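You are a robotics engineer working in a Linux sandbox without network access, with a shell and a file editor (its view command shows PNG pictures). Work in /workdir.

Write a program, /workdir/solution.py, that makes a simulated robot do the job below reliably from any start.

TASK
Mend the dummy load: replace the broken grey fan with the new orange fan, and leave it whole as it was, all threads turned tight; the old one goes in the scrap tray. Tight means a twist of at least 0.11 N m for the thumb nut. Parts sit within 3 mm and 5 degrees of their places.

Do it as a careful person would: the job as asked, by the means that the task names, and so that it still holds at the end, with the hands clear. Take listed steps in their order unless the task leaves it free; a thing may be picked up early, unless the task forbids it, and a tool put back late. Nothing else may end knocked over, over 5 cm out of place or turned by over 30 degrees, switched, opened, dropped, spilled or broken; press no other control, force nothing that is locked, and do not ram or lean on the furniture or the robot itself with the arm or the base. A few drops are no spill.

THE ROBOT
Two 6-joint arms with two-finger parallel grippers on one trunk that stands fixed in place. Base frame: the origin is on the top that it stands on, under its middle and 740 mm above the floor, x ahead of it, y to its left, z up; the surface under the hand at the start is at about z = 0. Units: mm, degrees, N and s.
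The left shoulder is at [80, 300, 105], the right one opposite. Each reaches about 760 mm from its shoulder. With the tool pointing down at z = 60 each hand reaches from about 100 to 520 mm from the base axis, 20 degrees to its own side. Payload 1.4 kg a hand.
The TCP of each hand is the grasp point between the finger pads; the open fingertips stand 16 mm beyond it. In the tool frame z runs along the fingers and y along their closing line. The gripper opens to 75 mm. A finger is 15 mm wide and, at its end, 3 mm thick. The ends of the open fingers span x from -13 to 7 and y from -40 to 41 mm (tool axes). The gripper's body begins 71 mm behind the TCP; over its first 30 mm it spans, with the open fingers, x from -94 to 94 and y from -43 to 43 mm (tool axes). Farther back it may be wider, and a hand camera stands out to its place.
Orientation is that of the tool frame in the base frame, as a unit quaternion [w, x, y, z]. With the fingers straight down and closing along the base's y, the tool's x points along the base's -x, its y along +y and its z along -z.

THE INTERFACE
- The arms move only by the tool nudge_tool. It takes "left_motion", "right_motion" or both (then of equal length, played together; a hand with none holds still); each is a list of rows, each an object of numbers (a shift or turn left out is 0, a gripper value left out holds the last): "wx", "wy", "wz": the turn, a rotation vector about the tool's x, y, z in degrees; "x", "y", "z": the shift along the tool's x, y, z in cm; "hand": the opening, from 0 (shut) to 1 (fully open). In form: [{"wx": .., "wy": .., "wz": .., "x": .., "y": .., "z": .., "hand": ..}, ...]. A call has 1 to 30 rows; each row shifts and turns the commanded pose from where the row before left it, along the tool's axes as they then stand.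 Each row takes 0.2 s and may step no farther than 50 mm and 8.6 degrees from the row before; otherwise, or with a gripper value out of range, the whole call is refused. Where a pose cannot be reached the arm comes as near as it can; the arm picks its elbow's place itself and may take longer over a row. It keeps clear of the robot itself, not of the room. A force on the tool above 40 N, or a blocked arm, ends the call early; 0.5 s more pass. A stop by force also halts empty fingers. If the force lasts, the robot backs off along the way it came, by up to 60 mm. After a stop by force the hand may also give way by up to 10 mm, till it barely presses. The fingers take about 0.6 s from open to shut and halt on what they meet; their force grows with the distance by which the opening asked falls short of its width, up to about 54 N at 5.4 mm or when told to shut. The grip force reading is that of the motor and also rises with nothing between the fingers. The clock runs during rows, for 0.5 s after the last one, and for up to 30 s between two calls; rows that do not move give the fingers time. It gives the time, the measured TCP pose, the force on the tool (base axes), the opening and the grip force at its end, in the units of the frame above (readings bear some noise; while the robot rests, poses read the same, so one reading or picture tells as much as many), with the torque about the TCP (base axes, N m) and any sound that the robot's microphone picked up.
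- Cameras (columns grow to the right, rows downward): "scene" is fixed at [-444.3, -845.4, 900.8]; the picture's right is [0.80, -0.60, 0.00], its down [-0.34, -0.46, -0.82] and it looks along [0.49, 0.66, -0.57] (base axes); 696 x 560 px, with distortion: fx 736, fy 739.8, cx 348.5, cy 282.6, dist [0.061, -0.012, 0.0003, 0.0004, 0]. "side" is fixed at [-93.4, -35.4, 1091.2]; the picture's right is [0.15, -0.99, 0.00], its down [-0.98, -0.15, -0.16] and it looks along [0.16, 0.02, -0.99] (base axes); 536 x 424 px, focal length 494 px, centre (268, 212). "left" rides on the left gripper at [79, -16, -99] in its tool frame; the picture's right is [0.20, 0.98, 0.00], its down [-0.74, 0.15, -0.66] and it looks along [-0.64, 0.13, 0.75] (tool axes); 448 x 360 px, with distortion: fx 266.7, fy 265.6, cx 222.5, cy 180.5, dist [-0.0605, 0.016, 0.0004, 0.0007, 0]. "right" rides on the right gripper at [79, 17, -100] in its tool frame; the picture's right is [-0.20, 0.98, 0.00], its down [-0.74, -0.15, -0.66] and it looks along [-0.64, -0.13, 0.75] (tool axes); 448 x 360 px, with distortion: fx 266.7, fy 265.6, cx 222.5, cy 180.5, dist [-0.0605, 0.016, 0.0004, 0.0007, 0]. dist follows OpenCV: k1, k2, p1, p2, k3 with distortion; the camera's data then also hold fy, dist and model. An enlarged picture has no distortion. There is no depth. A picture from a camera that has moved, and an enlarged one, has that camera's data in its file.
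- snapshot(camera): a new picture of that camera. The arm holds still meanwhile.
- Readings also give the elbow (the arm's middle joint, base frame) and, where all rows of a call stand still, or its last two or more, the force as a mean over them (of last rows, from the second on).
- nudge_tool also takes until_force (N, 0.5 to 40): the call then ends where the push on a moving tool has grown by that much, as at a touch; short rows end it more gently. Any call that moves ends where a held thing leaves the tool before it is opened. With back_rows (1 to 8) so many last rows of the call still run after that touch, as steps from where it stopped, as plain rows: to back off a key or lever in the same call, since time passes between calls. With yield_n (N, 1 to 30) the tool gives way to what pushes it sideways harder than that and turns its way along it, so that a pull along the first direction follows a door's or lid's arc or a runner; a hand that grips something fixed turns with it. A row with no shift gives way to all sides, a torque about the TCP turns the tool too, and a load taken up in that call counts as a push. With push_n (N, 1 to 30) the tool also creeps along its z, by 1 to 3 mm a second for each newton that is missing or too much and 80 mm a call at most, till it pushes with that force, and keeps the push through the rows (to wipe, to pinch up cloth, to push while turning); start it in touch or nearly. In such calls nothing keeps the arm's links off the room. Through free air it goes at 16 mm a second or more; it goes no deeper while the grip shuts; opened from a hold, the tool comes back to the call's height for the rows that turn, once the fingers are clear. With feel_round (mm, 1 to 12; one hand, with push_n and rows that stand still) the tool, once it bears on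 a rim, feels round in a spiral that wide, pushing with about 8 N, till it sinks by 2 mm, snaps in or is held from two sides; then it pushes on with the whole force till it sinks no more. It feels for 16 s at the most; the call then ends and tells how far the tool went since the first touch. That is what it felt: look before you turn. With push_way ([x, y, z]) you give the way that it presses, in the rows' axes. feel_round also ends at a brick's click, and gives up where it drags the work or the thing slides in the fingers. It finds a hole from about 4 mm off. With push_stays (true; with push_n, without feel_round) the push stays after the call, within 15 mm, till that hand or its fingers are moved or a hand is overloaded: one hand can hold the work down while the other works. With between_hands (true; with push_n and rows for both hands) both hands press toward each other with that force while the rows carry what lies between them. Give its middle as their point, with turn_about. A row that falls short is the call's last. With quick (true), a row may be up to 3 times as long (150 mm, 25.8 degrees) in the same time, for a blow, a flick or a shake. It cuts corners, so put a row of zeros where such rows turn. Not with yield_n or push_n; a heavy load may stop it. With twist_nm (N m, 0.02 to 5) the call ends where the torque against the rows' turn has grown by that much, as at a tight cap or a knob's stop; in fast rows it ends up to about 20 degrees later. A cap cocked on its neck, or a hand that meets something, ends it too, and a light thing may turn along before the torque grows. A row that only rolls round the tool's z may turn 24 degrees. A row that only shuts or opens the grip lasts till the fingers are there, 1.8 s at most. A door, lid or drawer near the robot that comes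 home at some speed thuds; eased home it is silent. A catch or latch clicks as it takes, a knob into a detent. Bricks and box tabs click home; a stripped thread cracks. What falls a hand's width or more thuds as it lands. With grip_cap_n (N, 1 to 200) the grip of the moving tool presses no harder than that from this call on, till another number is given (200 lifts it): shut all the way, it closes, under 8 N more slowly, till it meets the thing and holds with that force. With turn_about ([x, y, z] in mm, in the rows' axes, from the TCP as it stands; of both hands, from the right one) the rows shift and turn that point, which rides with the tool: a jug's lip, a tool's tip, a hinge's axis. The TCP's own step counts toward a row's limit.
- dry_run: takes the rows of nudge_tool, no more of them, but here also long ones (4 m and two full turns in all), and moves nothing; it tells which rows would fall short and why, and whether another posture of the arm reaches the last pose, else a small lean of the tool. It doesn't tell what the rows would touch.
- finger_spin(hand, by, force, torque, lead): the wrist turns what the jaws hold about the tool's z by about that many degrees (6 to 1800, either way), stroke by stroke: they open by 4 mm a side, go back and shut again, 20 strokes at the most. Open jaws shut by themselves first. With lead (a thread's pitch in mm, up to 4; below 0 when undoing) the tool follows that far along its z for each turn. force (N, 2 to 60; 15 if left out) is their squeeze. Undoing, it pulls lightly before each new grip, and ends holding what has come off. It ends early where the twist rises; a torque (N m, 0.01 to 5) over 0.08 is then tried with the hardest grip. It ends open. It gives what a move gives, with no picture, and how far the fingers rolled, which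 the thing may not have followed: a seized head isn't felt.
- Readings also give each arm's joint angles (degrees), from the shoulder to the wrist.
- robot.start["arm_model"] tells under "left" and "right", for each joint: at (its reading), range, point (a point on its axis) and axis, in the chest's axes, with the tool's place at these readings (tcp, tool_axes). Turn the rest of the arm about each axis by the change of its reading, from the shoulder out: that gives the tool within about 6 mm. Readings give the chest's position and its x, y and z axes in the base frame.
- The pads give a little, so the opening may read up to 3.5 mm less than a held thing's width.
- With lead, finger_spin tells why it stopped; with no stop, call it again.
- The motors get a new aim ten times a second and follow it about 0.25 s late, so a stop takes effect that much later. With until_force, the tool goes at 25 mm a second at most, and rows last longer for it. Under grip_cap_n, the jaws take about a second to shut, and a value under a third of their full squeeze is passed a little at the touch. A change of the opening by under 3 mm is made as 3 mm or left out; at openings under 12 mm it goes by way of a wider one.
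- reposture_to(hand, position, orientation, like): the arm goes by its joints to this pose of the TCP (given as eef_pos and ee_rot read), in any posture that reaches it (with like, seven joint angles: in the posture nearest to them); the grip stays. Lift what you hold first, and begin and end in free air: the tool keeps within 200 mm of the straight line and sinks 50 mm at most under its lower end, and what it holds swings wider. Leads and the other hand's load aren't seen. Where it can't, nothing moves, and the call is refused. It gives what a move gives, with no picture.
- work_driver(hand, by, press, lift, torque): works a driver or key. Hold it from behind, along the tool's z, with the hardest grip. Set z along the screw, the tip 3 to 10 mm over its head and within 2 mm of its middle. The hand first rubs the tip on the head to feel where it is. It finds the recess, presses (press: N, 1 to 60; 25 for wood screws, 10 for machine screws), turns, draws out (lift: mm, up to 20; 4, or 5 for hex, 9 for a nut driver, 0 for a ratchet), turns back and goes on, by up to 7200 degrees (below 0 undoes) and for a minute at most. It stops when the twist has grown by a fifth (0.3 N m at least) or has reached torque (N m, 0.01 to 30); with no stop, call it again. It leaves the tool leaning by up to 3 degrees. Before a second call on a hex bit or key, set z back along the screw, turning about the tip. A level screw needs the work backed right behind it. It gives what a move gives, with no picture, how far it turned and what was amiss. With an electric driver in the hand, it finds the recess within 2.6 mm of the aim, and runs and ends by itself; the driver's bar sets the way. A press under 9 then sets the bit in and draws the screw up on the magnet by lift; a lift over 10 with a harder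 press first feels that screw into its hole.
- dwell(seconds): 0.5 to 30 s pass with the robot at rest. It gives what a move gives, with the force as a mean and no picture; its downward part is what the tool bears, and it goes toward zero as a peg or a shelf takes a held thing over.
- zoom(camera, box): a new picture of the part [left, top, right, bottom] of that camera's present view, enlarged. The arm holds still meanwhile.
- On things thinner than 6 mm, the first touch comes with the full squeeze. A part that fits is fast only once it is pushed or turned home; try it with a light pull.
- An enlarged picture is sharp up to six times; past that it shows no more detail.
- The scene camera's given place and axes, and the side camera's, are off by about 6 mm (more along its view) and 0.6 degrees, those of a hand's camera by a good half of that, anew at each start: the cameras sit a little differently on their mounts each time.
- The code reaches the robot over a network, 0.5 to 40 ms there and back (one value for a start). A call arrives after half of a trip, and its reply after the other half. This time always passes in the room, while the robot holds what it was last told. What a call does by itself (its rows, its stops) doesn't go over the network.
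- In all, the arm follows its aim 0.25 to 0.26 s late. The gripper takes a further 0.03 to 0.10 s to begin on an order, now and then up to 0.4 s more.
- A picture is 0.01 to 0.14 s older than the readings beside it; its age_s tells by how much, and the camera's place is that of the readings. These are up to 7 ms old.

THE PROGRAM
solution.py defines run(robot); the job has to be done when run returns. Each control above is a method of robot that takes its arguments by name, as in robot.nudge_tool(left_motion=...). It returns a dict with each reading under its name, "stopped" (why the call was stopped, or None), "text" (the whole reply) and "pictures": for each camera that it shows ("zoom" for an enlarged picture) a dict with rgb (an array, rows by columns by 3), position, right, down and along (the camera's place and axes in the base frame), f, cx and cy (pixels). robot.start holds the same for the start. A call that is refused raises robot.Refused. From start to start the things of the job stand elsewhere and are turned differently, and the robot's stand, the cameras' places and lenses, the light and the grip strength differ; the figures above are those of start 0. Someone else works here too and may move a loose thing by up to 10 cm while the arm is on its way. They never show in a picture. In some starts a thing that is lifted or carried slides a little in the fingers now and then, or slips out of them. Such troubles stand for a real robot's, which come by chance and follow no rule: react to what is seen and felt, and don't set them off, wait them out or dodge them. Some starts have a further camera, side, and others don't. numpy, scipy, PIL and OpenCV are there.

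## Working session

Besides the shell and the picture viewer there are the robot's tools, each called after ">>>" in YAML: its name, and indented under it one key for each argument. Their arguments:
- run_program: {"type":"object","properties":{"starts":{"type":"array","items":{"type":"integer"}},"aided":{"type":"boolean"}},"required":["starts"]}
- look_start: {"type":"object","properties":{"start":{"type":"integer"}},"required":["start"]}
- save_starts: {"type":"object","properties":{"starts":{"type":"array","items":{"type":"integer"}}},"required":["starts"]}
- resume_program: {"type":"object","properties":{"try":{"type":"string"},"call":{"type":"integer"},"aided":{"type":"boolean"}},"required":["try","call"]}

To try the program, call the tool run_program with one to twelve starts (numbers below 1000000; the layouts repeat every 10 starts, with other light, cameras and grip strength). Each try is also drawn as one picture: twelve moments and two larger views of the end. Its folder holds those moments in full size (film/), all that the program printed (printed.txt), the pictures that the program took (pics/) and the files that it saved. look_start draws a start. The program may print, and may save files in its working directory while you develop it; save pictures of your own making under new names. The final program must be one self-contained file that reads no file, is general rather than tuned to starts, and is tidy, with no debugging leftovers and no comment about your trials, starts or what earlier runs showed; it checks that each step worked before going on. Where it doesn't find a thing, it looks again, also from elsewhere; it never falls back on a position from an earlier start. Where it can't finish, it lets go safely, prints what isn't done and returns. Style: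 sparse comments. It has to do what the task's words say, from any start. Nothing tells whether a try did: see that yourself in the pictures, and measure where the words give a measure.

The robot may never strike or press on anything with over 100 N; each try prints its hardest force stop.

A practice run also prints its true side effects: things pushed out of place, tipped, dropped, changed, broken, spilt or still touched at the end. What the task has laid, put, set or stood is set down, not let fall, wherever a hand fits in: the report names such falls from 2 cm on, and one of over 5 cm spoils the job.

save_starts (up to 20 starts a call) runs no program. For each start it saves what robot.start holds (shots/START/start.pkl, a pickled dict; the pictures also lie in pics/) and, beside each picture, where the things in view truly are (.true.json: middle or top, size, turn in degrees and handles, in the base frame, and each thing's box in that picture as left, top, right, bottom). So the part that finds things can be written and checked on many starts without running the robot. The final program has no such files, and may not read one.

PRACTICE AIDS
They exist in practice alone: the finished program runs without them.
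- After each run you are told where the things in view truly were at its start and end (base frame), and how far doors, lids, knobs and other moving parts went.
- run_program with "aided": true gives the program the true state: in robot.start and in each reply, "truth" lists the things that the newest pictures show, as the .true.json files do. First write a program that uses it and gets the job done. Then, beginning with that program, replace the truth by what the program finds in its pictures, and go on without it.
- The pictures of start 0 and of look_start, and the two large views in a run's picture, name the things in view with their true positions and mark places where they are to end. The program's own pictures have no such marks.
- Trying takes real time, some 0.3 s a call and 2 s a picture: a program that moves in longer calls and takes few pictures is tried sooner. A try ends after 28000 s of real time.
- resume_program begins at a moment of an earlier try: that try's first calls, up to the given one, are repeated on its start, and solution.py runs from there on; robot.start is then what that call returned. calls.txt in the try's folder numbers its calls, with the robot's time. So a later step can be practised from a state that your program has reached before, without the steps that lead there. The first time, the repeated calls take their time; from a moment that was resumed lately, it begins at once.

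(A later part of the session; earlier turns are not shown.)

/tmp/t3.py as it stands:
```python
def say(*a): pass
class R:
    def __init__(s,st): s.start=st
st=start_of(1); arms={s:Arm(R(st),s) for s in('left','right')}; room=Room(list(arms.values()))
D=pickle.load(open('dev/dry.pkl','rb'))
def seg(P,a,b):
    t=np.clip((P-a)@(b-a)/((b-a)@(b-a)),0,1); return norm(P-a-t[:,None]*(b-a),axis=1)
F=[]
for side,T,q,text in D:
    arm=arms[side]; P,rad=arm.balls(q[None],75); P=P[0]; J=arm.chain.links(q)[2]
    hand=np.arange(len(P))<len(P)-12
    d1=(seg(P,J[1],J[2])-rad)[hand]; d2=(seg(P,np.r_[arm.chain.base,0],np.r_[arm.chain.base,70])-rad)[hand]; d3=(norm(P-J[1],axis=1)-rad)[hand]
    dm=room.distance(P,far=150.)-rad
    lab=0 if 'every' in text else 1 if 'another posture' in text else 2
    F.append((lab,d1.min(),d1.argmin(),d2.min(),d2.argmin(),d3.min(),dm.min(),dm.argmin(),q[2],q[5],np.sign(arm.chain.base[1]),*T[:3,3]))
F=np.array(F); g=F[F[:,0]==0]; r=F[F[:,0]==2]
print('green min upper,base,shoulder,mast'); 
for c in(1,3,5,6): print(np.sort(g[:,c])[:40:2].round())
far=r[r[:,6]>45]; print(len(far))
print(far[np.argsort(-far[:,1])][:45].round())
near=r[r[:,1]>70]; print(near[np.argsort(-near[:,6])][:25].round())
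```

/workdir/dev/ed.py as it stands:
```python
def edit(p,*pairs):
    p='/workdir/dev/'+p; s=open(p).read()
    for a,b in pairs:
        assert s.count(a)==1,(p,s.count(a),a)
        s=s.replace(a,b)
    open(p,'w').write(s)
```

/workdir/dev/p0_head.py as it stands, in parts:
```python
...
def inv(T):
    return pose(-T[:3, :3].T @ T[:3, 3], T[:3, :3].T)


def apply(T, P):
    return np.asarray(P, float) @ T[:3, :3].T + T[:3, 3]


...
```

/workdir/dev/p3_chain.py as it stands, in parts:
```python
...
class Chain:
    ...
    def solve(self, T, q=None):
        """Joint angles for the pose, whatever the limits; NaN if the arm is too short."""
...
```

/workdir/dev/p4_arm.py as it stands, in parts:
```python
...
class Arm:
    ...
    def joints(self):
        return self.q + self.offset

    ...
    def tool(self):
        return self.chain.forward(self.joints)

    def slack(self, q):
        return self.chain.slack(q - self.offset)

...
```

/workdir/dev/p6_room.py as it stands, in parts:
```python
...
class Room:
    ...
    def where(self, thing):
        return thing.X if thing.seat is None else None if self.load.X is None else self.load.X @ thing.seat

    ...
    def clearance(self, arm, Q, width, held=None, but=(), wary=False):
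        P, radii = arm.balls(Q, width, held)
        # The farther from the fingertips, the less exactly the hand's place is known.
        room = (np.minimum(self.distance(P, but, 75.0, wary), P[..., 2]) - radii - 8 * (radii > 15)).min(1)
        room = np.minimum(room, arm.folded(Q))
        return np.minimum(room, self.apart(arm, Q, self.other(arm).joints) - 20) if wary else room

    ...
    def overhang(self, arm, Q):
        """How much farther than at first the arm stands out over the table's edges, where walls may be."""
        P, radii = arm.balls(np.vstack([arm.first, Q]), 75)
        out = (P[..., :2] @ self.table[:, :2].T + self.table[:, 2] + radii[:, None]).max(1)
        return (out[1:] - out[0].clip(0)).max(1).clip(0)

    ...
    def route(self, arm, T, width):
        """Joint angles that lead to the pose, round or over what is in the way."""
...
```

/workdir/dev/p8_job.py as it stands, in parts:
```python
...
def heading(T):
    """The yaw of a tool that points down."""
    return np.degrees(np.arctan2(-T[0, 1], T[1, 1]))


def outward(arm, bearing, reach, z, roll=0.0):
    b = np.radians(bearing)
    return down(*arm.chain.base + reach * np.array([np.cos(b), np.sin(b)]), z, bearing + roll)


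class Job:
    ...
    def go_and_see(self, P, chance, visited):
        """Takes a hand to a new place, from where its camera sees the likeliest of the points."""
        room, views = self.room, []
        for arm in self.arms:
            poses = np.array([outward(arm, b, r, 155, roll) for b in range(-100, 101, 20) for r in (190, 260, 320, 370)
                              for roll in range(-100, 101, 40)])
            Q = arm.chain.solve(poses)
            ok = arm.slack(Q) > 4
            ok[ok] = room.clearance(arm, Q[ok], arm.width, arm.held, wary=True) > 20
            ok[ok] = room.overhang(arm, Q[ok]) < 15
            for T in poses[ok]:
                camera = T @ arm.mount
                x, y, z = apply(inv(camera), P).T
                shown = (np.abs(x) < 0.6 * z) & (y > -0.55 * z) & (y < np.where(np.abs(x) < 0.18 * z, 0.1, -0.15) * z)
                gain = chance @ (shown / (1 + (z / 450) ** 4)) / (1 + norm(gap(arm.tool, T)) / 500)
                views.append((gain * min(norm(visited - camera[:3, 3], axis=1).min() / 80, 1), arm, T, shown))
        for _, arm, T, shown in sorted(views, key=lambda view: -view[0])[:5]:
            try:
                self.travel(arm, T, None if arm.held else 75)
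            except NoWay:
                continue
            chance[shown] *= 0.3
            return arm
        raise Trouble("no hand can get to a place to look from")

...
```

```bash
cd /workdir; grep -v "crept\|^  alike" runs/045_start20/moves.txt | awk '/^#19[6-9]|^#20[0-9]/{p=1} p' | head -75 | cut -c1-190
```

```text
#197 t=312.5 nudge_tool left rows=30 {} p=[308.1, 493.4, 118.1] q=[-63.1, 9.9, 0.0, 109.1, 68.0, 53.9, 87.6] F=[-0.6, 0.2, 0.9] M=[-0.03, 0.02, -0.03] w=35.2 g=0.1 {}
#198 t=314.4 nudge_tool left rows=7 {} p=[307.2, 492.4, 58.5] q=[-63.1, 14.1, 0.0, 118.5, 53.8, 53.9, 87.7] F=[-0.3, -0.5, 1.5] M=[-0.01, 0.04, -0.03] w=35.2 g=0.1 {}
    fit fits/0199_042_measure share=0.68 n=79 d=[ 0.13  1.55 -1.58 -0.27  0.27 -3.28] sd=[0.1  0.11 0.99 0.34 0.29 4.68] cpu=0.3
#200 t=315.9 nudge_tool left rows=3 {} p=[309.7, 493.0, 38.4] q=[-62.7, 19.2, 0.0, 117.3, 52.3, 53.8, 83.4] F=[-1.5, -1.7, 0.2] M=[0.0, 0.06, -0.01] w=35.2 g=0.0 {}
    fit fits/0201_043_measure share=0.84 n=79 d=[ 1.03 -1.5  -1.15 -0.19  0.2  -0.  ] sd=[0.09 0.09 0.75 0.3  0.26 1.54] cpu=0.1
#202 t=317.0 nudge_tool left rows=2 {} p=[310.9, 494.0, 41.6] q=[-62.7, 18.6, 0.0, 117.3, 52.1, 53.6, 83.8] F=[-0.7, 1.4, -1.2] M=[0.02, 0.03, -0.03] w=35.2 g=0.0 {}
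#203 t=318.3 nudge_tool left rows=4 {} p=[308.9, 489.6, 17.1] q=[-62.5, 21.4, 0.0, 119.9, 47.5, 53.9, 83.3] F=[-0.9, 0.9, 2.3] M=[-0.01, 0.0, 0.09] w=35.0 g=0.2 {}
    fit fits/0204_044_measure share=0.70 n=79 d=[-0.17  0.08 -1.2  -0.11  0.24  0.02] sd=[0.1  0.1  0.7  0.32 0.27 1.54] cpu=0.1
#205 t=319.4 nudge_tool left rows=2 {} p=[310.5, 492.9, 18.3] q=[-62.5, 21.0, 0.0, 120.0, 46.7, 54.0, 84.4] F=[0.4, 2.2, -0.5] M=[-0.03, -0.02, -0.01] w=35.2 g=0.1 {}
#206 t=320.3 nudge_tool left rows=2 {} p=[310.8, 493.4, 18.2] q=[-62.5, 21.0, 0.0, 120.0, 46.4, 54.0, 84.2] F=[0.6, 1.5, -0.3] M=[-0.04, 0.01, 0.09] w=35.2 g=0.1 {}
    fit fits/0207_045_measure share=0.76 n=78 d=[ 0.08  0.33 -0.99 -0.09  0.21  0.04] sd=[0.1  0.1  0.71 0.31 0.27 1.54] cpu=0.1
#208 t=322.1 nudge_tool left rows=1 {'grip_cap_n': 40} p=[311.1, 493.6, 18.0] q=[-62.5, 21.0, 0.0, 120.1, 46.1, 53.9, 83.7] F=[1.2, 2.4, 0.3] M=[-0.02, 0.01, 0.04] w=19.1 g=32.0 {}
#209 t=324.6 nudge_tool left rows=8 {} p=[311.1, 494.0, 57.1] q=[-62.5, 16.4, 0.0, 115.9, 55.3, 54.1, 84.5] F=[-0.6, -0.4, -2.0] M=[0.06, -0.03, -0.01] w=0.0 g=0.0 {'stopped': 'stopped in ro
  TROUBLE Lost('the thumb nut is not where it was') Traceback (most recent call last):
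  File "solution.py", line 714, in follow
    return self.play(aims, still, **options)
           ~~~~~~~~~^^^^^^^^^^^^^^^^^^^^^^^^
  File "solution.py", line 697, in play
    stopped = self.nudge(rows[i:i + 30], **options)
  File "solution.py", line 671, in nudge
    raise Lost(self.release())
<run_path>.Lost: the thumb nut is not where it was
 dum[172,105,41]y-97t0 ora[28,-119,13]y65t0 fan[172,105,81]y-97t0 thu[151,133,88]y-97t0 thu[280,500,10]y77t90 gre[169,106,61]y-97t0 scr[209,352,14]y-61t0
#210 t=325.2 reposture_to left rows=0 {} p=[311.1, 494.2, 57.3] q=[-62.5, 16.4, 0.0, 115.8, 55.3, 54.1, 84.5] F=[-0.3, -0.9, -0.5] M=[0.02, 0.04, 0.03] w=0.0 g=0.0 {'stopped': 'stopped (left
#211 t=326.6 nudge_tool left rows=4 {} p=[311.0, 493.9, 89.8] q=[-62.5, 13.4, 0.0, 111.6, 62.6, 54.1, 84.6] F=[0.4, 0.2, -2.1] M=[0.03, 0.0, 0.04] w=0.0 g=0.0 {}
  identify thumb nut scene [280. 500.   0.] 0.2227095006834214 127 [273.98 492.34   0.  ] 0.0 1.1316061063255662 0.24603271484375 0.0 1
  identify thumb nut scene [280. 500.   0.] 0.6641784585887419 132 [274.65 514.86   6.23] 76.0 -32.67013562067865 0.76416015625 0.0 1
  identify thumb nut scene [280. 500.   0.] 0.6710801142444555 131 [272.51 510.89  10.16] 90.0 -12.55481726484149 0.75 0.0 1
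  identify thumb nut scene [280. 500.   0.] 0.20096608477785008 119 [287.38 501.6   24.  ] 180.0 0.0 0.58935546875 0.0 1
  identify thumb nut side [305. 500.   0.] 0.32269690008361657 106 [299.34 502.36   0.  ] 0.0 -0.07419165815350219 0.75927734375 0.0 1
  identify thumb nut side [305. 500.   0.] 0.4452931348808238 133 [288.08 509.18   6.23] 76.0 -18.98167324832274 0.7392578125 0.0 1
  identify thumb nut side [305. 500.   0.] 0.6356694741429203 72 [286.7  507.87  10.16] 90.0 -13.307939771006719 0.7783203125 0.0 1
  identify thumb nut side [305. 500.   0.] 0.35446989917881355 88 [299.62 507.18  24.  ] 180.0 0.0 0.67724609375 0.0 1
  identify thumb nut scene [200. 210.  -0.] 0.2609432559505213 124 [191.59 179.53   0.  ] 0.0 1.2595579863934931 0.09375 0.0 1
  identify thumb nut scene [200. 210.  -0.] 0.3593472383699757 124 [193.03 204.01   6.23] 76.0 45.2411004141637 0.787445068359375 0.0 1
  identify thumb nut scene [200. 210.  -0.] 0.3674347249575158 114 [193.06 203.24  10.16] 90.0 46.71277130326426 0.8125 0.0 1
  identify thumb nut scene [200. 210.  -0.] 0.2352998477095529 114 [198.22 192.64  24.  ] 180.0 0.0 0.3515625 0.0 1
  identify thumb nut side [155. 160.   0.] 0.5447783622356364 97 [161.4  149.38   0.  ] 0.0 5.075899946859538 0.96405029296875 0.0 1
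  identify thumb nut side [155. 160.   0.] 0.3743299114510342 131 [146.36 160.51   6.23] 76.0 -34.479372630681404 0.8001708984375 0.015625 1
  identify thumb nut side [155. 160.   0.] 0.3994601595182822 73 [143.11 154.43  10.16] 90.0 -8.729893008058948 0.7160491943359375 0.0004730224609375 1
  identify thumb nut side [155. 160.   0.] 0.4569461942910582 89 [160.39 151.56  24.  ] 180.0 0.0 0.96875 0.0068359375 0
  identify thumb nut side [156.04 157.98  13.5 ] 0.5736355185742846 97 [162.44 147.2   13.5 ] 0.0 -5.165078056765971 0.963592529296875 0.0 0
  identify thumb nut side [156.04 157.98  13.5 ] 0.39535333901769865 131 [147.4  158.57  19.73] 76.0 -34.93502438142897 0.8016510009765625 0.015625 1
  identify thumb nut side [156.04 157.98  13.5 ] 0.40516630892451155 73 [144.12 152.57  23.66] 90.0 -8.794720564334908 0.7349090576171875 0.00390625 1
  identify thumb nut side [156.04 157.98  13.5 ] 0.46245652919239877 89 [161.34 149.93  37.5 ] 180.0 0.0 0.957183837890625 0.0107421875 1
  identify thumb nut side [158.7 152.8  48. ] 0.6320496107886263 97 [165.27 142.43  48.  ] 0.0 0.7892750856555654 0.9556732177734375 0.0 1
  identify thumb nut side [158.7 152.8  48. ] 0.35513629853533096 131 [149.38 153.63  54.23] 76.0 -34.11032607476765 0.7646484375 0.015625 1
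  identify thumb nut side [158.7 152.8  48. ] 0.41259943700090584 75 [148.37 149.86  58.16] 90.0 -17.4183407195078 0.778167724609375 0.0035247802734375 1
  identify thumb nut side [158.7 152.8  48. ] 0.33071792791249505 89 [164.05 144.85  72.  ] 180.0 0.0 0.9622802734375 0.000213623046875 0
#221 t=341.1 reposture_to right rows=0 {} p=[397.8, -294.5, 125.6] q=[0.5, 25.3, 0.0, 73.5, 81.7, 89.4, 0.7] F=[0.0, -0.2, 0.2] M=[-0.01, -0.01, 0.0] w=75.0 g=0.1 {}
#222 t=342.2 nudge_tool right rows=3 {} p=[397.1, -294.4, 146.3] q=[0.5, 25.4, 0.0, 68.6, 86.2, 89.4, 0.7] F=[-4.2, 0.3, -1.9] M=[0.01, -0.06, -0.04] w=75.0 g=0.1 {}
#225 t=348.5 nudge_tool right rows=28 {} p=[103.9, -45.5, 153.6] q=[83.1, 7.0, 0.0, 90.7, 83.0, 89.9, -17.1] F=[0.2, 2.8, 1.0] M=[0.01, 0.06, -0.03] w=75.0 g=0.0 {}
  identify thumb nut side [305. 500.   0.] 0.31509539679514104 105 [299.77 503.3    0.  ] 0.0 -2.0397446764205838 0.74365234375 0.0 1
  identify thumb nut side [305. 500.   0.] 0.4484068847528503 133 [288.16 509.16   6.23] 76.0 -19.263498255170532 0.750732421875 0.0 1
  identify thumb nut side [305. 500.   0.] 0.645562262100928 72 [286.74 508.06  10.16] 90.0 -13.600367482893956 0.779296875 0.0 1
  identify thumb nut side [305. 500.   0.] 0.36168430009645725 88 [299.63 507.17  24.  ] 180.0 0.0 0.67529296875 0.0 1
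  identify thumb nut scene [280. 500.   0.] 0.2286653199193243 127 [288.77 498.89   0.  ] 0.0 6.459143073927793 0.529052734375 0.0 1
  identify thumb nut scene [280. 500.   0.] 0.6688031098923348 88 [274.62 514.83   6.23] 76.0 -32.12735572520084 0.7333984375 0.0 1
  identify thumb nut scene [280. 500.   0.] 0.6095110165628501 94 [272.7  511.22  10.16] 90.0 -12.290293607805221 0.732421875 0.0 1
  identify thumb nut scene [280. 500.   0.] 0.18902960235855615 119 [287.37 501.56  24.  ] 180.0 0.0 0.5149383544921875 0.0 1
  identify thumb nut right [180. 285.   0.] 0.2786549577112427 129 [178.19 257.11   0.  ] 0.0 1.5076095016483675 0.64447021484375 0.0 1
  identify thumb nut right [180. 285.   0.] 0.3625388348611867 87 [193.04 237.34   6.23] 76.0 143.52314823832245 0.5291748046875 0.0 1
  identify thumb nut right [180. 285.   0.] 0.47515813334083945 50 [203.63 261.35  10.16] 90.0 168.66530780223607 0.7433035714285714 0.0 1
  identify thumb nut right [180. 285.   0.] 0.2555964758742267 122 [179.89 255.24  24.  ] 180.0 0.0 0.7458343505859375 0.0 1
  identify thumb nut right [175. 235.   0.] 0.24339261887705266 101 [189.98 252.58   0.  ] 0.0 -3.1089136609062513 0.6409560381355932 0.007878707627118644 1
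  identify thumb nut right [175. 235.   0.] 0.2725103046081027 44 [202.5  237.68   6.23] 76.0 -114.76367537650653 0.0 0.0 1
  identify thumb nut right [175. 235.   0.] 0.2969870619116458 83 [184.81 247.92  10.16] 90.0 67.66179082120229 0.6721311475409836 0.030817751024590164 1
  identify thumb nut right [175. 235.   0.] 0.29969706657715417 122 [181.16 254.77  24.  ] 180.0 0.0 0.7425384521484375 0.0 1
  identify thumb nut right [151.73 117.64  76.  ] 0.7458817578935688 107 [159.17 127.39  76.  ] 0.0 3.429810164170493 0.7700582837301587 0.0 0
  identify thumb nut right [151.73 117.64  76.  ] 0.29704997979196146 103 [154.85 131.19  82.23] 76.0 75.49127137021723 0.80108642578125 0.0 0
  identify thumb nut right [151.73 117.64  76.  ] 0.40258153746587316 53 [170.52 106.05  86.16] 90.0 171.12595231738857 0.07477678571428571 0.0 1
  identify thumb nut right [151.73 117.64  76.  ] 0.26632480594366076 85 [156.88  91.92 100.  ] 180.0 0.0 0.0 0.0 1
#234 t=366.5 nudge_tool right rows=30 {} p=[116.5, -0.4, 162.2] q=[71.1, 6.5, 0.0, 89.2, 84.1, 90.1, 91.5] F=[-0.2, -2.5, -1.6] M=[-0.06, 0.02, 0.04] w=75.0 g=0.0 {}
#235 t=368.4 nudge_tool right rows=7 {} p=[117.2, 15.2, 154.3] q=[71.9, 9.8, 0.0, 87.3, 82.9, 90.1, 92.5] F=[0.6, 2.3, 1.9] M=[-0.01, 0.04, 0.04] w=75.0 g=0.0 {}
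  identify thumb nut right [190. 165.   0.] 0.25354222736786797 120 [199.88 162.56   0.  ] 0.0 0.4503742692730408 0.633148193359375 0.0 1
```

View /workdir/runs/045_start20/film.png

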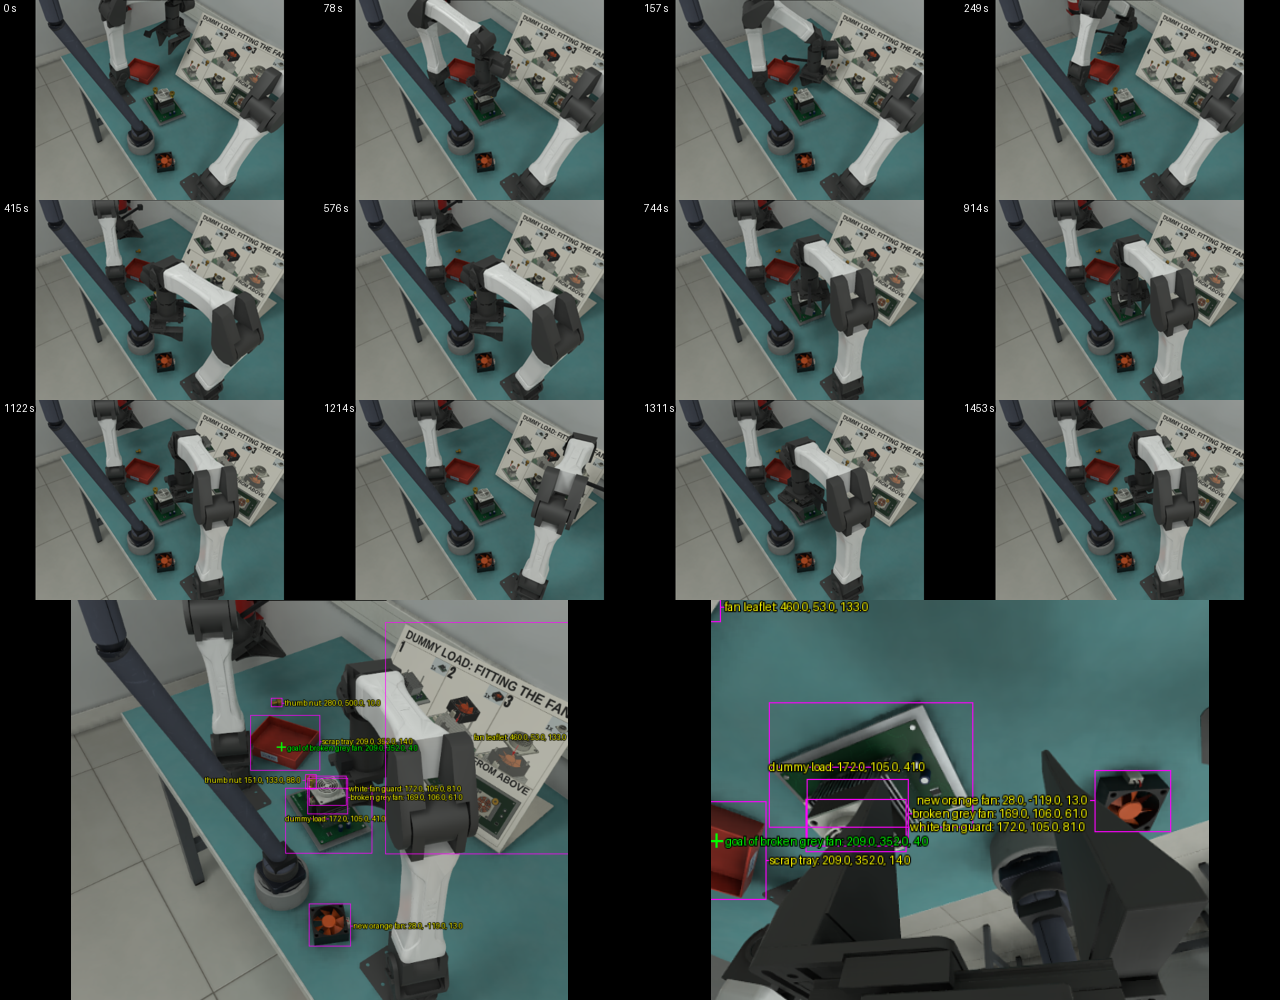

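```bash
cd /workdir; grep "nudge_tool\|reposture" runs/045_start20/moves.txt | awk -F'[# ]' '$2>208' | cut -c1-75 | awk '{print $1,$4,$7,$8,$9}' | head -40 | tr '\n' ';'; echo; cat > /tmp/t2.py <<'E'
import types,traceback
def say(*a): pass
def tilt_of(T): return 0
class Dummy: pass
def _proxy(): return Dummy()
class U(pickle.Unpickler):
    def find_class(s,m,n):
        return globals()[n] if m=='<run_path>' else super().find_class(m,n)
def load_cp(p): return U(open(p,'rb')).load()[0]
E
cat /tmp/t2.py > dev/cp.py; cat dev/cp.py > /tmp/t3.py; cat >> /tmp/t3.py <<'E'
try:
    j=load_cp('runs/045_start20/cp_flipped.pkl'); r=j.room; arm=j.arms[0]
    arm.q=np.array([-62.5, 13.4, 111.6, 62.6, 54.1, 84.6]); arm.width=0; print(arm.tool[:3,3], arm.first, r.table)
    poses = np.array([outward(arm, b, rr, 155, roll) for b in range(-100, 101, 20) for rr in (190, 260, 320, 370) for roll in range(-100, 101, 40)])
    Q = arm.chain.solve(poses); ok=arm.slack(Q)>4; print(ok.sum())
    ok[ok] = r.clearance(arm, Q[ok], arm.width, arm.held, wary=True) > 20; print(ok.sum())
    ok[ok] = r.overhang(arm, Q[ok]) < 15; print(ok.sum())
    P=np.array([[280,500,0.]])
    n=0
    for T in poses[ok]:
        x,y,z=apply(inv(T@arm.mount),P).T
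        shown = (np.abs(x) < 0.6 * z) & (y > -0.55 * z) & (y < np.where(np.abs(x) < 0.18 * z, 0.1, -0.15) * z)
        if shown[0] and n<8:
            n+=1
            try: r.route(arm,T,75); res='ok'
            except NoWay as e: res=str(e)
            print(T[:3,3],heading(T),z,res)
    print(r.clearance(arm,arm.joints[None],75,wary=True), r.overhang(arm,arm.joints[None]))
except Exception: print(traceback.format_exc(limit=-2))
E
dev/mk /tmp/t3.py
```

```text
#209 left p=[311.1, 494.0, 57.1];#210 left p=[311.1, 494.2, 57.3];#211 left p=[311.0, 493.9, 89.8];#221 right p=[397.8, -294.5, 125.6];#222 right p=[397.1, -294.4, 146.3];#225 right p=[103.9, -45.5, 153.6];#234 right p=[116.5, -0.4, 162.2];#235 right p=[117.2, 15.2, 154.3];#240 right p=[305.9, -94.9, 151.7];#242 right p=[361.4, -190.0, 154.6];#243 right p=[361.4, -190.0, 154.7];#253 right p=[304.9, -93.9, 154.8];#255 right p=[93.2, -115.4, 153.7];#260 right p=[106.0, -44.0, 154.7];#270 right p=[234.6, -375.5, 154.5];#271 right p=[205.8, -420.9, 155.7];#273 right p=[306.5, -212.0, 154.8];#275 right p=[217.8, -24.2, 155.6];#276 left p=[311.0, 493.9, 124.8];#286 right p=[106.5, -44.0, 154.4];#295 right p=[114.9, -1.1, 163.3];#296 right p=[116.4, 14.8, 155.7];#304 right p=[305.2, -93.8, 154.6];#306 right p=[361.5, -188.6, 152.8];#307 right p=[361.6, -188.6, 152.8];#317 right p=[303.9, -96.2, 154.9];#319 right p=[93.0, -115.5, 155.2];#324 right p=[106.4, -43.1, 155.4];#334 right p=[305.9, -210.7, 151.7];#336 right p=[203.2, -424.9, 154.9];#338 right p=[155.6, -466.0, 155.5];#339 left p=[310.9, 493.4, 140.1];#349 right p=[156.9, -129.3, 154.9];#350 right p=[103.3, -42.7, 154.6];#359 right p=[115.7, -2.2, 162.6];#360 right p=[118.1, 14.1, 156.0];#368 right p=[306.1, -95.4, 151.8];#370 right p=[363.0, -190.8, 154.6];#371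 right p=[363.1, -190.8, 154.7];#381 right p=[303.3, -95.9, 153.9];
[315.67 501.4   88.51] [ 0.62  4.11 96.1  79.89 89.19  0.92] [[  -1.     -0.01  -48.  ]
 [  -0.71   -0.71 -424.26]
 [  -0.     -1.   -570.  ]
 [  -1.      0.    -50.  ]
 [  -0.07    1.   -681.83]
 [   0.      1.   -690.  ]
 [   1.     -0.08 -616.2 ]
 [   1.     -0.   -630.  ]
 [   0.82    0.57 -819.41]
 [   0.95   -0.32 -683.05]
 [   0.99   -0.16 -618.14]]
0
0
0
[22.] [0.]
```

```bash
cd /workdir; cat dev/p3_chain.py; cat dev/cp.py > /tmp/t3.py; cat >> /tmp/t3.py <<'E'
try:
    j=load_cp('runs/045_start20/cp_flipped.pkl'); r=j.room; arm=j.arms[0]
    print(arm.offset,j.arms[1].offset,arm.chain.limits.T)
    for z in (155,145,135,125):
      for rr in (190,260,320,370):
        Q=arm.chain.solve(np.array([outward(arm,40,rr,z,0)])); print(z,rr,Q[0],arm.slack(Q))
except Exception: print(traceback.format_exc(limit=-2))
E
dev/mk /tmp/t3.py
```

```text
# ---------------------------------------------------------------- arms

JOINTS = [0, 1, 3, 4, 5, 6]


class Chain:
    """An arm's kinematics. Joint angles and poses may come in stacks."""

    def __init__(self, model, chest):
        self.at = np.array(model["at"])[JOINTS]
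        self.limits = np.array(model["range"])[JOINTS]
        self.points = np.array(model["point"])[JOINTS] + chest
        self.axes = unit(np.array(model["axis"])[JOINTS])
        self.skews = np.cross(np.eye(3), self.axes[:, None])
        self.tool = pose(np.array(model["tcp"]) + chest, nearest_rotation(np.array(model["tool_axes"]).T))
        self.base = self.points[0, :2]

    def links(self, q):
        """The tool's pose, and the joints' axes and points."""
        angles = np.radians(q - self.at)[..., None, None]
        turns = np.eye(3) + np.sin(angles) * self.skews + (1 - np.cos(angles)) * (self.skews @ self.skews)
        T, axes, points = np.tile(np.eye(4), np.shape(q)[:-1] + (1, 1)), [], []
        for i in range(6):
            axes.append(T[..., :3, :3] @ self.axes[i])
            points.append(T[..., :3, :3] @ self.points[i] + T[..., :3, 3])
            T[..., :3, :3] = T[..., :3, :3] @ turns[..., i, :, :]
            T[..., :3, 3] = points[i] - T[..., :3, :3] @ self.points[i]
        return T @ self.tool, np.stack(axes, -2), np.stack(points, -2)

    def state(self, q):
        """The tool's pose and its Jacobian (per degree)."""
        T, axes, points = self.links(q)
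        shifts = np.radians(np.cross(axes, T[..., None, :3, 3] - points))
        return T, np.concatenate([shifts, axes], -1).swapaxes(-1, -2)

    def forward(self, q):
        return self.links(q)[0]

    def bearing(self, p):
        return np.degrees(np.arctan2(p[..., 1] - self.base[1], p[..., 0] - self.base[0]))

    def solve(self, T, q=None):
        """Joint angles for the pose, whatever the limits; NaN if the arm is too short."""
        if q is None:
            bearing = self.bearing(T[..., :3, 3])
            roll = wrap(np.degrees(np.arctan2(-T[..., 0, 1], T[..., 1, 1])) - bearing)
            q = np.stack(np.broadcast_arrays(bearing * self.axes[0, 2], 15, 90, 75, 90, roll * self.axes[5, 2]), -1)
        q = np.nan_to_num(np.array(q, float), nan=45)
        for _ in range(14):
            F, J = self.state(q)
            e = gap(F, T)
            solved = np.abs(e).max(-1, keepdims=True) < 0.005
            if solved.all():
                break
            Jt = J.swapaxes(-1, -2)
            d = np.linalg.solve(Jt @ J + 1e-4 * np.eye(6), Jt @ e[..., None])[..., 0]
            q += d * 25 / np.maximum(np.abs(d).max(-1, keepdims=True), 25)
        return np.where(solved, q, np.nan)

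    def slack(self, q):
        """Degrees left to the nearest joint limit."""
        return np.nan_to_num(np.minimum(q - self.limits[:, 0], self.limits[:, 1] - q).min(-1), nan=-90)
[ 0.42  0.08 -0.52 -2.77  0.59 -1.89] [0. 0. 0. 0. 0. 0.] [[-148.  -88.    2.  -88.    2. -118.]
 [ 173.  118.  175.   88.  178.  118.]]
155 190 [-39.99  -7.95 105.11  82.84  90.01   0.01] [2.39]
155 260 [-39.99   7.27  89.98  82.75  90.01   0.01] [2.49]
155 320 [-39.99  21.25  72.36  86.39  90.01   0.01] [-1.15]
155 370 [-39.99  35.51  50.81  93.68  90.01   0.01] [-8.45]
145 190 [-39.99  -8.16 107.57  80.59  90.01   0.01] [4.64]
145 260 [-39.99   7.06  92.5   80.44  90.01   0.01] [4.79]
145 320 [-39.99  20.87  75.19  83.94  90.01   0.01] [1.29]
145 370 [-39.99  34.56  54.72  90.72  90.01   0.01] [-5.49]
135 190 [-39.99  -8.28 109.95  78.33  90.01   0.01] [6.9]
135 260 [-39.99   6.94  94.91  78.15  90.01   0.01] [7.08]
135 320 [-39.99  20.59  77.86  81.55  90.01   0.01] [3.68]
135 370 [-39.99  33.83  58.21  87.95  90.01   0.01] [-2.72]
125 190 [-39.99  -8.32 112.25  76.06  90.01   0.01] [9.17]
125 260 [-39.99   6.92  97.21  75.87  90.01   0.01] [9.36]
125 320 [-39.99  20.42  80.37  79.21  90.01   0.01] [6.03]
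125 370 [-39.99  33.29  61.39  85.32  90.01   0.01] [-0.09]
```

```bash
cd /workdir; python3 - <<'E'
import sys; sys.path.insert(0,'dev')
from ed import edit
edit('p8_job.py',
('''            poses = np.array([outward(arm, b, r, 155, roll) for b in range(-100, 101, 20) for r in (190, 260, 320, 370)
                              for roll in range(-100, 101, 40)])
''','''            poses = np.array([outward(arm, b, r, z, roll) for b in range(-100, 101, 20) for r in (190, 260, 320, 370)
                              for z in (155, 125) for roll in range(-100, 101, 40)])
'''))
E
sed -n 62,116p dev/plan_tip.py; cat runs/045_start27/printed.txt | head -c 2500
```

```text
    if c.min()<8: LOG.append(f'(c{c.min():.0f})')
    return p
Room.route=route
def setup(n,rng=None):
    st=start_of(n); j=PJ(R(st)); r=j.room
    for a in j.arms:
        def g(w,f=None,a=a): a.width=w or 20
        a.grip=g
    for t,name in((r.load,'dummy load'),(r.new,'new orange fan'),(r.tray,'scrap tray'),(r.leaflet,'fan leaflet')):
        t.X=true_pose(st,name) if any(x['name']==name for x in st['truth']) else flat(-180,20,0,90)
    r.table=table_outline([Picture(st['pictures'][k]) for k in('scene','side')],np.array([70.,110,110]))
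    if rng is not None:
        things=(r.leaflet,r.load,r.new,r.tray); X0={t:t.X for t in things}; tab=r.table.copy()
        mirror=rng.random()<.5
        if mirror:
            tab[:,1]*=-1
            for t in things: X0[t]=flat(X0[t][0,3],-X0[t][1,3],0,180-yaw_of(X0[t]))
        for _ in range(2000):
            G=turned(flat(*rng.uniform(-35,35,2)),(0,0,rng.uniform(-12,12)),X0[r.load][:3,3])
            n2=tab[:,:2]@G[:2,:2].T; r.table=np.c_[n2,tab[:,2]-n2@G[:2,3]]
            for t in things: t.X=None
            for t in things:
                jit,tw={r.leaflet:(30,15),r.load:(25,180),r.new:(50,180),r.tray:(40,40)}[t]
                X=G@X0[t]; X=flat(*(X[:2,3]+rng.uniform(-jit,jit,2)),0,yaw_of(X)+rng.uniform(-tw,tw)); P=apply(X,t.lattice if t is not r.leaflet else t.model.points)
                if r.distance(P,wary=False).min()<25 or not within(r.table,P,-20).all(): break
                d=min(norm(X[:2,3]-a.chain.base) for a in j.arms)
                if t is not r.leaflet and not 150<d<(470 if t is r.tray else 340): break
                t.X=X
            else: break
        else: raise SystemExit('no layout')
        LOG.append('M' if mirror else '-')
    j.eyes.move_anchor(r.load.X,VAGUE); return j
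import traceback
_lg=Job.let_go
def let_go(s,arm):
    t=_lg(s,arm)
    if t.X[2,3]<40:
        k=t.fallen; F=t.X@inv(t.rest); LOG.append(f'[k{k} tilt{tilt_of(F):.0f} z{F[2,3]:.1f} lean{180-tilt_of(arm.tool):.0f}]'); t.X=flat(*F[:2,3],0,yaw_of(F))@t.rest
    return t
Job.let_go=let_go
for seed in [int(a) for a in sys.argv[1:] if a.isdigit()]:
  for n in range(10):
    rng=np.random.default_rng(seed*100+n); j=setup(n); r=j.room; j.choose_main()
    FAN='fan' in sys.argv
    for name,f,thing in j.steps()[1:-4 if FAN else -2]: f(thing)
    nut=r.new if FAN else r.nuts[0]; X0=r.load.X if FAN else nut.X; k=2 if FAN else rng.integers(1,4)
    for _ in range(200):
        nut.X=flat(*(X0[:2,3]+rng.uniform(-70,70,2)*(2 if FAN else 1)),0,rng.uniform(0,360))@nut.rests[k]; P=apply(nut.X,nut.lattice)
        if r.distance(P,[nut],wary=False).min()>1 and within(r.table,P).all(): break
    LOG.clear(); t=time.time(); LOG.append(f'k{k} at {nut.X[:2,3].round()} gap {r.distance(P,[nut],wary=False).min():.0f}')
    try: j.insist(j.put_on,nut) if FAN else j.insist(j.mount,nut)
    except Trouble as e:
        LOG.append(f'FAIL {e}')
        if VERB: traceback.print_exc()
    print(seed,n,f'{time.time()-t:.0f}s',' '.join(LOG))
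#103 tipped k1 [([287.0, 461.0, 10.0], 90)] #119 TROUBLE Trouble('the fingers do not get round the thumb nut')
#166 tipped k0 [([277.0, 101.0, 12.0], 180)] [flipped #170 t=249] [([277.0, 101.0, 12.0], 180)]
#172 TROUBLE Lost('the thumb nut is not where it was')
#178 found thumb nut k3 [281.  98.   6.] truth [([277.0, 101.0, 12.0], 180)] #205 tipped k2 [([234.0, -16.0, 10.0], 90)] #262 tipped k0 [([210.0, -20.0, 12.0], 0)]    #280 nudge_tool {} w=0.0 stopped in row 8 (left hand): the held thing left the tool; the commanded pose is now the measured one
#280 TROUBLE Lost('the thumb nut is not where it was')
#294 found thumb nut k3 [195. -39.   6.] truth [([195.0, -34.0, 12.0], 180)] #298 TROUBLE Lost('the thumb nut is not where it was')
#321 found thumb nut k3 [ 224. -130.    6.] truth [([218.0, -124.0, 12.0], 180)] #349 tipped k2 [([289.0, -75.0, 10.0], 90)] #350 TROUBLE NoWay('the arm finds no free way')
#368 TROUBLE Trouble('the fingers do not get round the thumb nut')
   #419 nudge_tool {} w=4.7 stopped in row 8 (right hand): the held thing left the tool; the commanded pose is now the measured one
#419 TROUBLE Lost('the thumb nut is not where it was')
#425 found thumb nut k1 [280. -95.  11.] truth [([279.0, -93.0, 9.0], 78)] #448 tipped k0 [([317.0, -134.0, 12.0], 0)] #449 TROUBLE NoWay('the arm finds no free way')
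#449 TROUBLE NoWay('the arm finds no free way')
#449 TROUBLE NoWay('the arm finds no free way')
Traceback (most recent call last):
  File "solution.py", line 2266, in run
    j.insist(j.mount,real); print(f'\n#{PROXY.n} MOUNTED least {real.least}',[(t['centre'],t['tilt']) for t in PROXY.truth if t['name']=='thumb nut' and 'centre' in t])
    ~~~~~~~~^^^^^^^^^^^^^^
  File "solution.py", line 2137, in insist
    return step(*things)
  File "solution.py", line 1880, in mount
    arm = self.bring(thing, lambda: room.load.X @ places)
  File "solution.py", line 1821, in bring
    return self.fetch(thing, goals, 4)
           ~~~~~~~~~~^^^^^^^^^^^^^^^^^
  File "solution.py", line 1850, in fetch
    self.take(plan[0], thing, plan[1])
    ~~~~~~~~~^^^^^^^^^^^^^^^^^^^^^^^^^
  File "solution.py", line 1706, in take
    if not self.reach_round(arm, thing, grasp):
           ~~~~~~~~~~~~~~~~^^^^^^^^^^^^^^^^^^^
  File "solution.py", line 1687, i
```

```bash
cd /workdir; grep -v "crept\|^  alike\|identify\|^  File\|^    [~a-z]*[ .~(^]" runs/045_start27/moves.txt | awk '/^#34[0-9]/{p=1} p' | cut -c1-170 | awk 'NR<=34 || /^#41[3-9]|^#44[4-9]|TROUBLE/'
```

```text
#341 t=492.8 nudge_tool right rows=30 {} p=[286.2, -74.4, 55.0] q=[38.9, -12.8, 0.0, 140.3, 11.2, 73.8, -17.9] F=[0.7, 0.2, 0.8] M=[0.0, 0.07, -0.01] w=19.4 g=36.8 {}
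#342 t=493.8 nudge_tool right rows=2 {} p=[286.2, -74.3, 54.9] q=[38.9, -12.8, 0.0, 140.3, 11.2, 73.8, -17.9] F=[1.0, -0.5, 0.8] M=[-0.01, 0.09, 0.0] w=19.4 g=36.8 {}
  bare 64 0
#345 t=495.2 nudge_tool right rows=4 {} p=[288.7, -77.4, 25.5] q=[37.8, -8.8, 0.0, 144.8, 2.9, 72.7, -18.1] F=[-1.1, 1.1, 1.3] M=[-0.09, 0.02, -0.03] w=19.4 g=36.6 {}
#346 t=496.6 nudge_tool right rows=4 {} p=[288.0, -71.8, 22.7] q=[38.8, -8.3, 0.0, 146.0, -0.3, 73.1, -18.1] F=[-3.7, -5.1, 11.7] M=[0.0, 0.09, 0.04] w=19.1 g=36.3 {}
#347 t=497.3 reposture_to right rows=0 {} p=[288.5, -71.3, 23.3] q=[38.7, -8.4, 0.0, 146.0, -0.5, 73.0, -18.1] F=[-0.1, -0.6, 3.0] M=[-0.05, -0.03, -0.03] w=19.1 g=35.9 {
#348 t=498.3 nudge_tool right rows=1 {} p=[288.6, -71.4, 23.4] q=[38.7, -8.4, 0.0, 146.0, -0.5, 73.0, -18.1] F=[0.0, 0.5, -0.4] M=[-0.01, 0.0, -0.01] w=35.3 g=0.1 {}
#349 t=499.6 nudge_tool right rows=4 {} p=[290.9, -70.5, 63.0] q=[38.5, -13.7, 0.0, 140.4, 9.4, 72.9, -18.2] F=[0.1, -0.3, -2.6] M=[0.01, -0.07, -0.02] w=35.3 g=0.0 {}
#350 t=505.0 nudge_tool right rows=20 {} p=[246.7, -264.2, 124.3] q=[11.5, -10.6, 0.0, 114.0, 74.1, 90.6, -0.5] F=[2.2, 1.1, 1.4] M=[0.05, 0.07, 0.02] w=35.3 g=0.1 {}
  TROUBLE NoWay('the arm finds no free way') Traceback (most recent call last):
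<run_path>.NoWay: the arm finds no free way
 dum[325,254,41]y-112t0 ora[105,78,13]y112t0 fan[325,254,81]y-112t0 thu[311,286,88]y-112t0 thu[289,-75,10]y152t90 gre[322,255,61]y-112t0 scr[384,493,14]y-167t0
#351 t=508.8 nudge_tool right rows=1 {} p=[246.5, -264.6, 124.1] q=[11.4, -10.6, 0.0, 114.0, 74.1, 90.6, -0.5] F=[1.6, 1.2, 1.3] M=[0.02, 0.0, 0.02] w=45.4 g=0.1 {}
#352 t=509.9 nudge_tool right rows=3 {} p=[248.1, -264.5, 134.4] q=[11.3, -9.5, 0.0, 110.9, 77.0, 90.6, -0.6] F=[-1.8, 0.6, -2.0] M=[0.04, -0.02, 0.04] w=45.4 g=0.2 {}
#353 t=515.4 nudge_tool right rows=21 {} p=[288.3, -62.6, 55.3] q=[44.4, 1.1, 0.0, 120.7, 33.1, 82.0, -18.1] F=[0.5, -0.5, 0.0] M=[-0.05, 0.04, -0.09] w=35.3 g=0.0 {}
#355 t=516.6 nudge_tool right rows=3 {} p=[294.2, -70.1, 45.7] q=[42.8, 0.9, 0.0, 123.4, 29.8, 81.8, -18.8] F=[1.0, 2.4, 0.4] M=[-0.04, 0.0, -0.06] w=35.3 g=0.1 {}
#357 t=517.7 nudge_tool right rows=2 {} p=[289.3, -67.3, 47.7] q=[43.8, 0.5, 0.0, 123.4, 30.3, 81.8, -19.2] F=[1.7, 1.0, 0.5] M=[0.02, -0.05, -0.02] w=35.3 g=0.1 {}
#358 t=518.6 nudge_tool right rows=2 {} p=[290.1, -71.8, 39.5] q=[43.9, 1.9, 0.0, 123.4, 30.5, 83.4, -19.2] F=[-0.1, -1.1, 0.4] M=[0.07, -0.04, 0.02] w=35.3 g=0.1 {}
#359 t=519.8 nudge_tool right rows=3 {} p=[291.2, -77.0, 20.5] q=[42.5, 3.1, 0.0, 126.8, 25.9, 82.2, -19.2] F=[-2.0, -1.2, 8.5] M=[-0.15, -0.07, -0.09] w=35.3 g=0.1 {}
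#361 t=520.8 nudge_tool right rows=2 {} p=[289.1, -74.6, 20.5] q=[43.4, 3.1, 0.0, 126.8, 25.9, 82.9, -18.7] F=[1.2, -2.6, 4.6] M=[-0.09, -0.01, -0.04] w=35.3 g=0.6 {}
#362 t=521.8 nudge_tool right rows=2 {} p=[289.2, -74.7, 20.3] q=[43.4, 3.2, 0.0, 126.8, 25.9, 83.0, -18.9] F=[-0.3, -3.6, 6.3] M=[-0.06, -0.08, -0.08] w=35.3 g=0.3 {}
#364 t=522.8 nudge_tool right rows=2 {} p=[288.7, -73.9, 20.5] q=[43.8, 3.2, 0.0, 126.8, 25.9, 83.3, -19.4] F=[-0.8, -6.4, 7.3] M=[-0.05, 0.17, 0.06] w=34.9 g=0.1 {}
#365 t=523.8 nudge_tool right rows=2 {} p=[288.7, -74.0, 20.5] q=[43.8, 3.1, 0.0, 126.8, 25.9, 83.2, -19.3] F=[1.4, -5.1, 6.0] M=[0.01, 0.09, 0.12] w=34.9 g=0.0 {}
#367 t=524.8 nudge_tool right rows=2 {} p=[288.7, -73.9, 20.5] q=[43.8, 3.2, 0.0, 126.8, 25.9, 83.2, -19.3] F=[1.0, -4.9, 6.1] M=[0.0, 0.08, 0.14] w=34.9 g=0.1 {}
#368 t=525.8 nudge_tool right rows=2 {} p=[288.7, -73.9, 20.5] q=[43.8, 3.2, 0.0, 126.8, 25.9, 83.2, -19.2] F=[1.3, -4.9, 6.2] M=[-0.05, 0.09, 0.11] w=34.9 g=0.2 {}
  TROUBLE Trouble('the fingers do not get round the thumb nut') Traceback (most recent call last):
<run_path>.Trouble: the fingers do not get round the thumb nut
 dum[325,254,41]y-112t0 ora[105,78,13]y112t0 fan[325,254,81]y-112t0 thu[311,286,88]y-112t0 thu[289,-75,10]y152t90 gre[322,255,61]y-112t0 scr[384,493,14]y-167t0
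#369 t=526.7 nudge_tool right rows=1 {} p=[287.8, -68.4, 20.9] q=[44.0, 3.3, 0.0, 126.8, 25.0, 82.4, -18.5] F=[0.5, -3.5, 4.1] M=[-0.07, -0.06, -0.01] w=45.0 g=0.9 {}
#370 t=528.0 nudge_tool right rows=4 {} p=[286.5, -65.7, 59.8] q=[44.2, -0.2, 0.0, 121.1, 33.7, 82.1, -17.8] F=[0.4, -0.5, -2.3] M=[0.0, -0.11, 0.0] w=45.0 g=0.0 {}
#371 t=530.5 nudge_tool right rows=5 {} p=[290.3, -71.3, 62.2] q=[43.6, -0.7, 0.0, 121.0, 34.2, 82.9, -18.6] F=[0.4, 0.5, -0.9] M=[0.02, 0.0, 0.0] w=34.9 g=0.1 {}
#373 t=531.9 nudge_tool right rows=3 {} p=[293.1, -71.2, 45.3] q=[42.6, 0.9, 0.0, 123.4, 30.2, 81.5, -19.2] F=[0.0, 1.1, 1.9] M=[-0.02, 0.01, -0.01] w=34.9 g=0.0 {}
#375 t=533.0 nudge_tool right rows=2 {} p=[287.6, -69.1, 47.9] q=[44.2, 0.2, 0.0, 123.4, 30.9, 82.6, -19.2] F=[2.7, 1.6, -0.1] M=[0.04, 0.04, -0.01] w=34.9 g=0.1 {}
#376 t=533.9 nudge_tool right rows=2 {} p=[292.6, -69.7, 46.3] q=[42.9, 0.6, 0.0, 123.6, 29.9, 81.5, -19.3] F=[-0.7, -0.1, 1.2] M=[-0.05, -0.01, -0.03] w=34.9 g=0.1 {}
#413 t=568.0 nudge_tool right rows=2 {} p=[270.9, -76.4, 18.9] q=[67.3, 34.8, 0.0, 98.4, 68.5, 118.7, -47.9] F=[-0.2, -3.4, 0.8] M=[0.01, -0.02, 0.03] w=35.3 g=0.0 {}
#414 t=568.9 nudge_tool right rows=2 {} p=[273.2, -78.8, 18.6] q=[66.6, 35.2, 0.0, 97.9, 69.0, 118.3, -48.2] F=[-0.6, -1.4, 1.7] M=[0.01, -0.03, -0.06] w=35.3 g=0.0 {}
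#416 t=570.0 nudge_tool right rows=2 {} p=[274.7, -79.5, 19.4] q=[66.4, 34.3, 0.0, 98.8, 68.1, 118.5, -49.0] F=[-0.6, 4.0, 2.1] M=[0.0, 0.11, -0.09] w=35.3 g=0.7 {}
#417 t=570.9 nudge_tool right rows=2 {} p=[275.0, -79.5, 19.2] q=[66.4, 34.1, 0.0, 99.1, 67.8, 118.5, -49.7] F=[0.2, 2.3, 1.1] M=[-0.01, 0.08, -0.09] w=35.3 g=0.1 {}
#418 t=572.2 nudge_tool right rows=1 {'grip_cap_n': 40} p=[274.6, -81.1, 19.0] q=[66.4, 34.1, 0.0, 99.4, 67.9, 118.5, -50.0] F=[-0.9, 2.6, 1.2] M=[-0.03, 0.03, -0.03] w=1
#419 t=574.7 nudge_tool right rows=8 {} p=[275.2, -80.2, 58.4] q=[66.3, 30.6, 0.0, 95.0, 75.6, 118.6, -48.8] F=[0.4, 0.0, -3.0] M=[0.05, 0.02, -0.05] w=4.7 g=0.0 {'stoppe
  TROUBLE Lost('the thumb nut is not where it was') Traceback (most recent call last):
#444 t=600.3 nudge_tool right rows=3 {} p=[316.8, -128.3, 31.0] q=[34.8, -5.5, 0.0, 134.7, 19.7, 92.1, 0.8] F=[-1.9, -2.7, 8.9] M=[-0.06, 0.1, 0.05] w=19.1 g=36.6 {}
#445 t=601.0 reposture_to right rows=0 {} p=[317.3, -128.9, 31.5] q=[34.7, -5.6, 0.0, 134.6, 19.8, 92.3, 0.7] F=[-0.8, 0.0, 2.6] M=[-0.01, 0.01, -0.01] w=19.1 g=36.5 {}
#446 t=602.0 nudge_tool right rows=1 {} p=[317.3, -128.7, 31.6] q=[34.7, -5.6, 0.0, 134.6, 19.8, 92.3, 0.7] F=[1.0, -0.1, 0.4] M=[-0.02, 0.0, 0.02] w=35.3 g=0.0 {}
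#447 t=603.3 nudge_tool right rows=4 {} p=[317.5, -129.5, 67.3] q=[34.6, -8.8, 0.0, 128.8, 28.8, 92.3, 0.7] F=[0.5, -0.2, -1.6] M=[0.01, -0.04, 0.04] w=35.3 g=0.0 {}
#449 t=606.9 nudge_tool right rows=14 {} p=[241.1, -263.2, 155.3] q=[12.1, -9.8, 0.0, 106.5, 82.5, 90.3, -1.5] F=[-1.8, 0.2, -1.6] M=[-0.02, -0.01, -0.06] w=35.3 g=0.0 {}
  TROUBLE NoWay('the arm finds no free way') Traceback (most recent call last):
  TROUBLE NoWay('the arm finds no free way') Traceback (most recent call last):
  TROUBLE NoWay('the arm finds no free way') Traceback (most recent call last):
```

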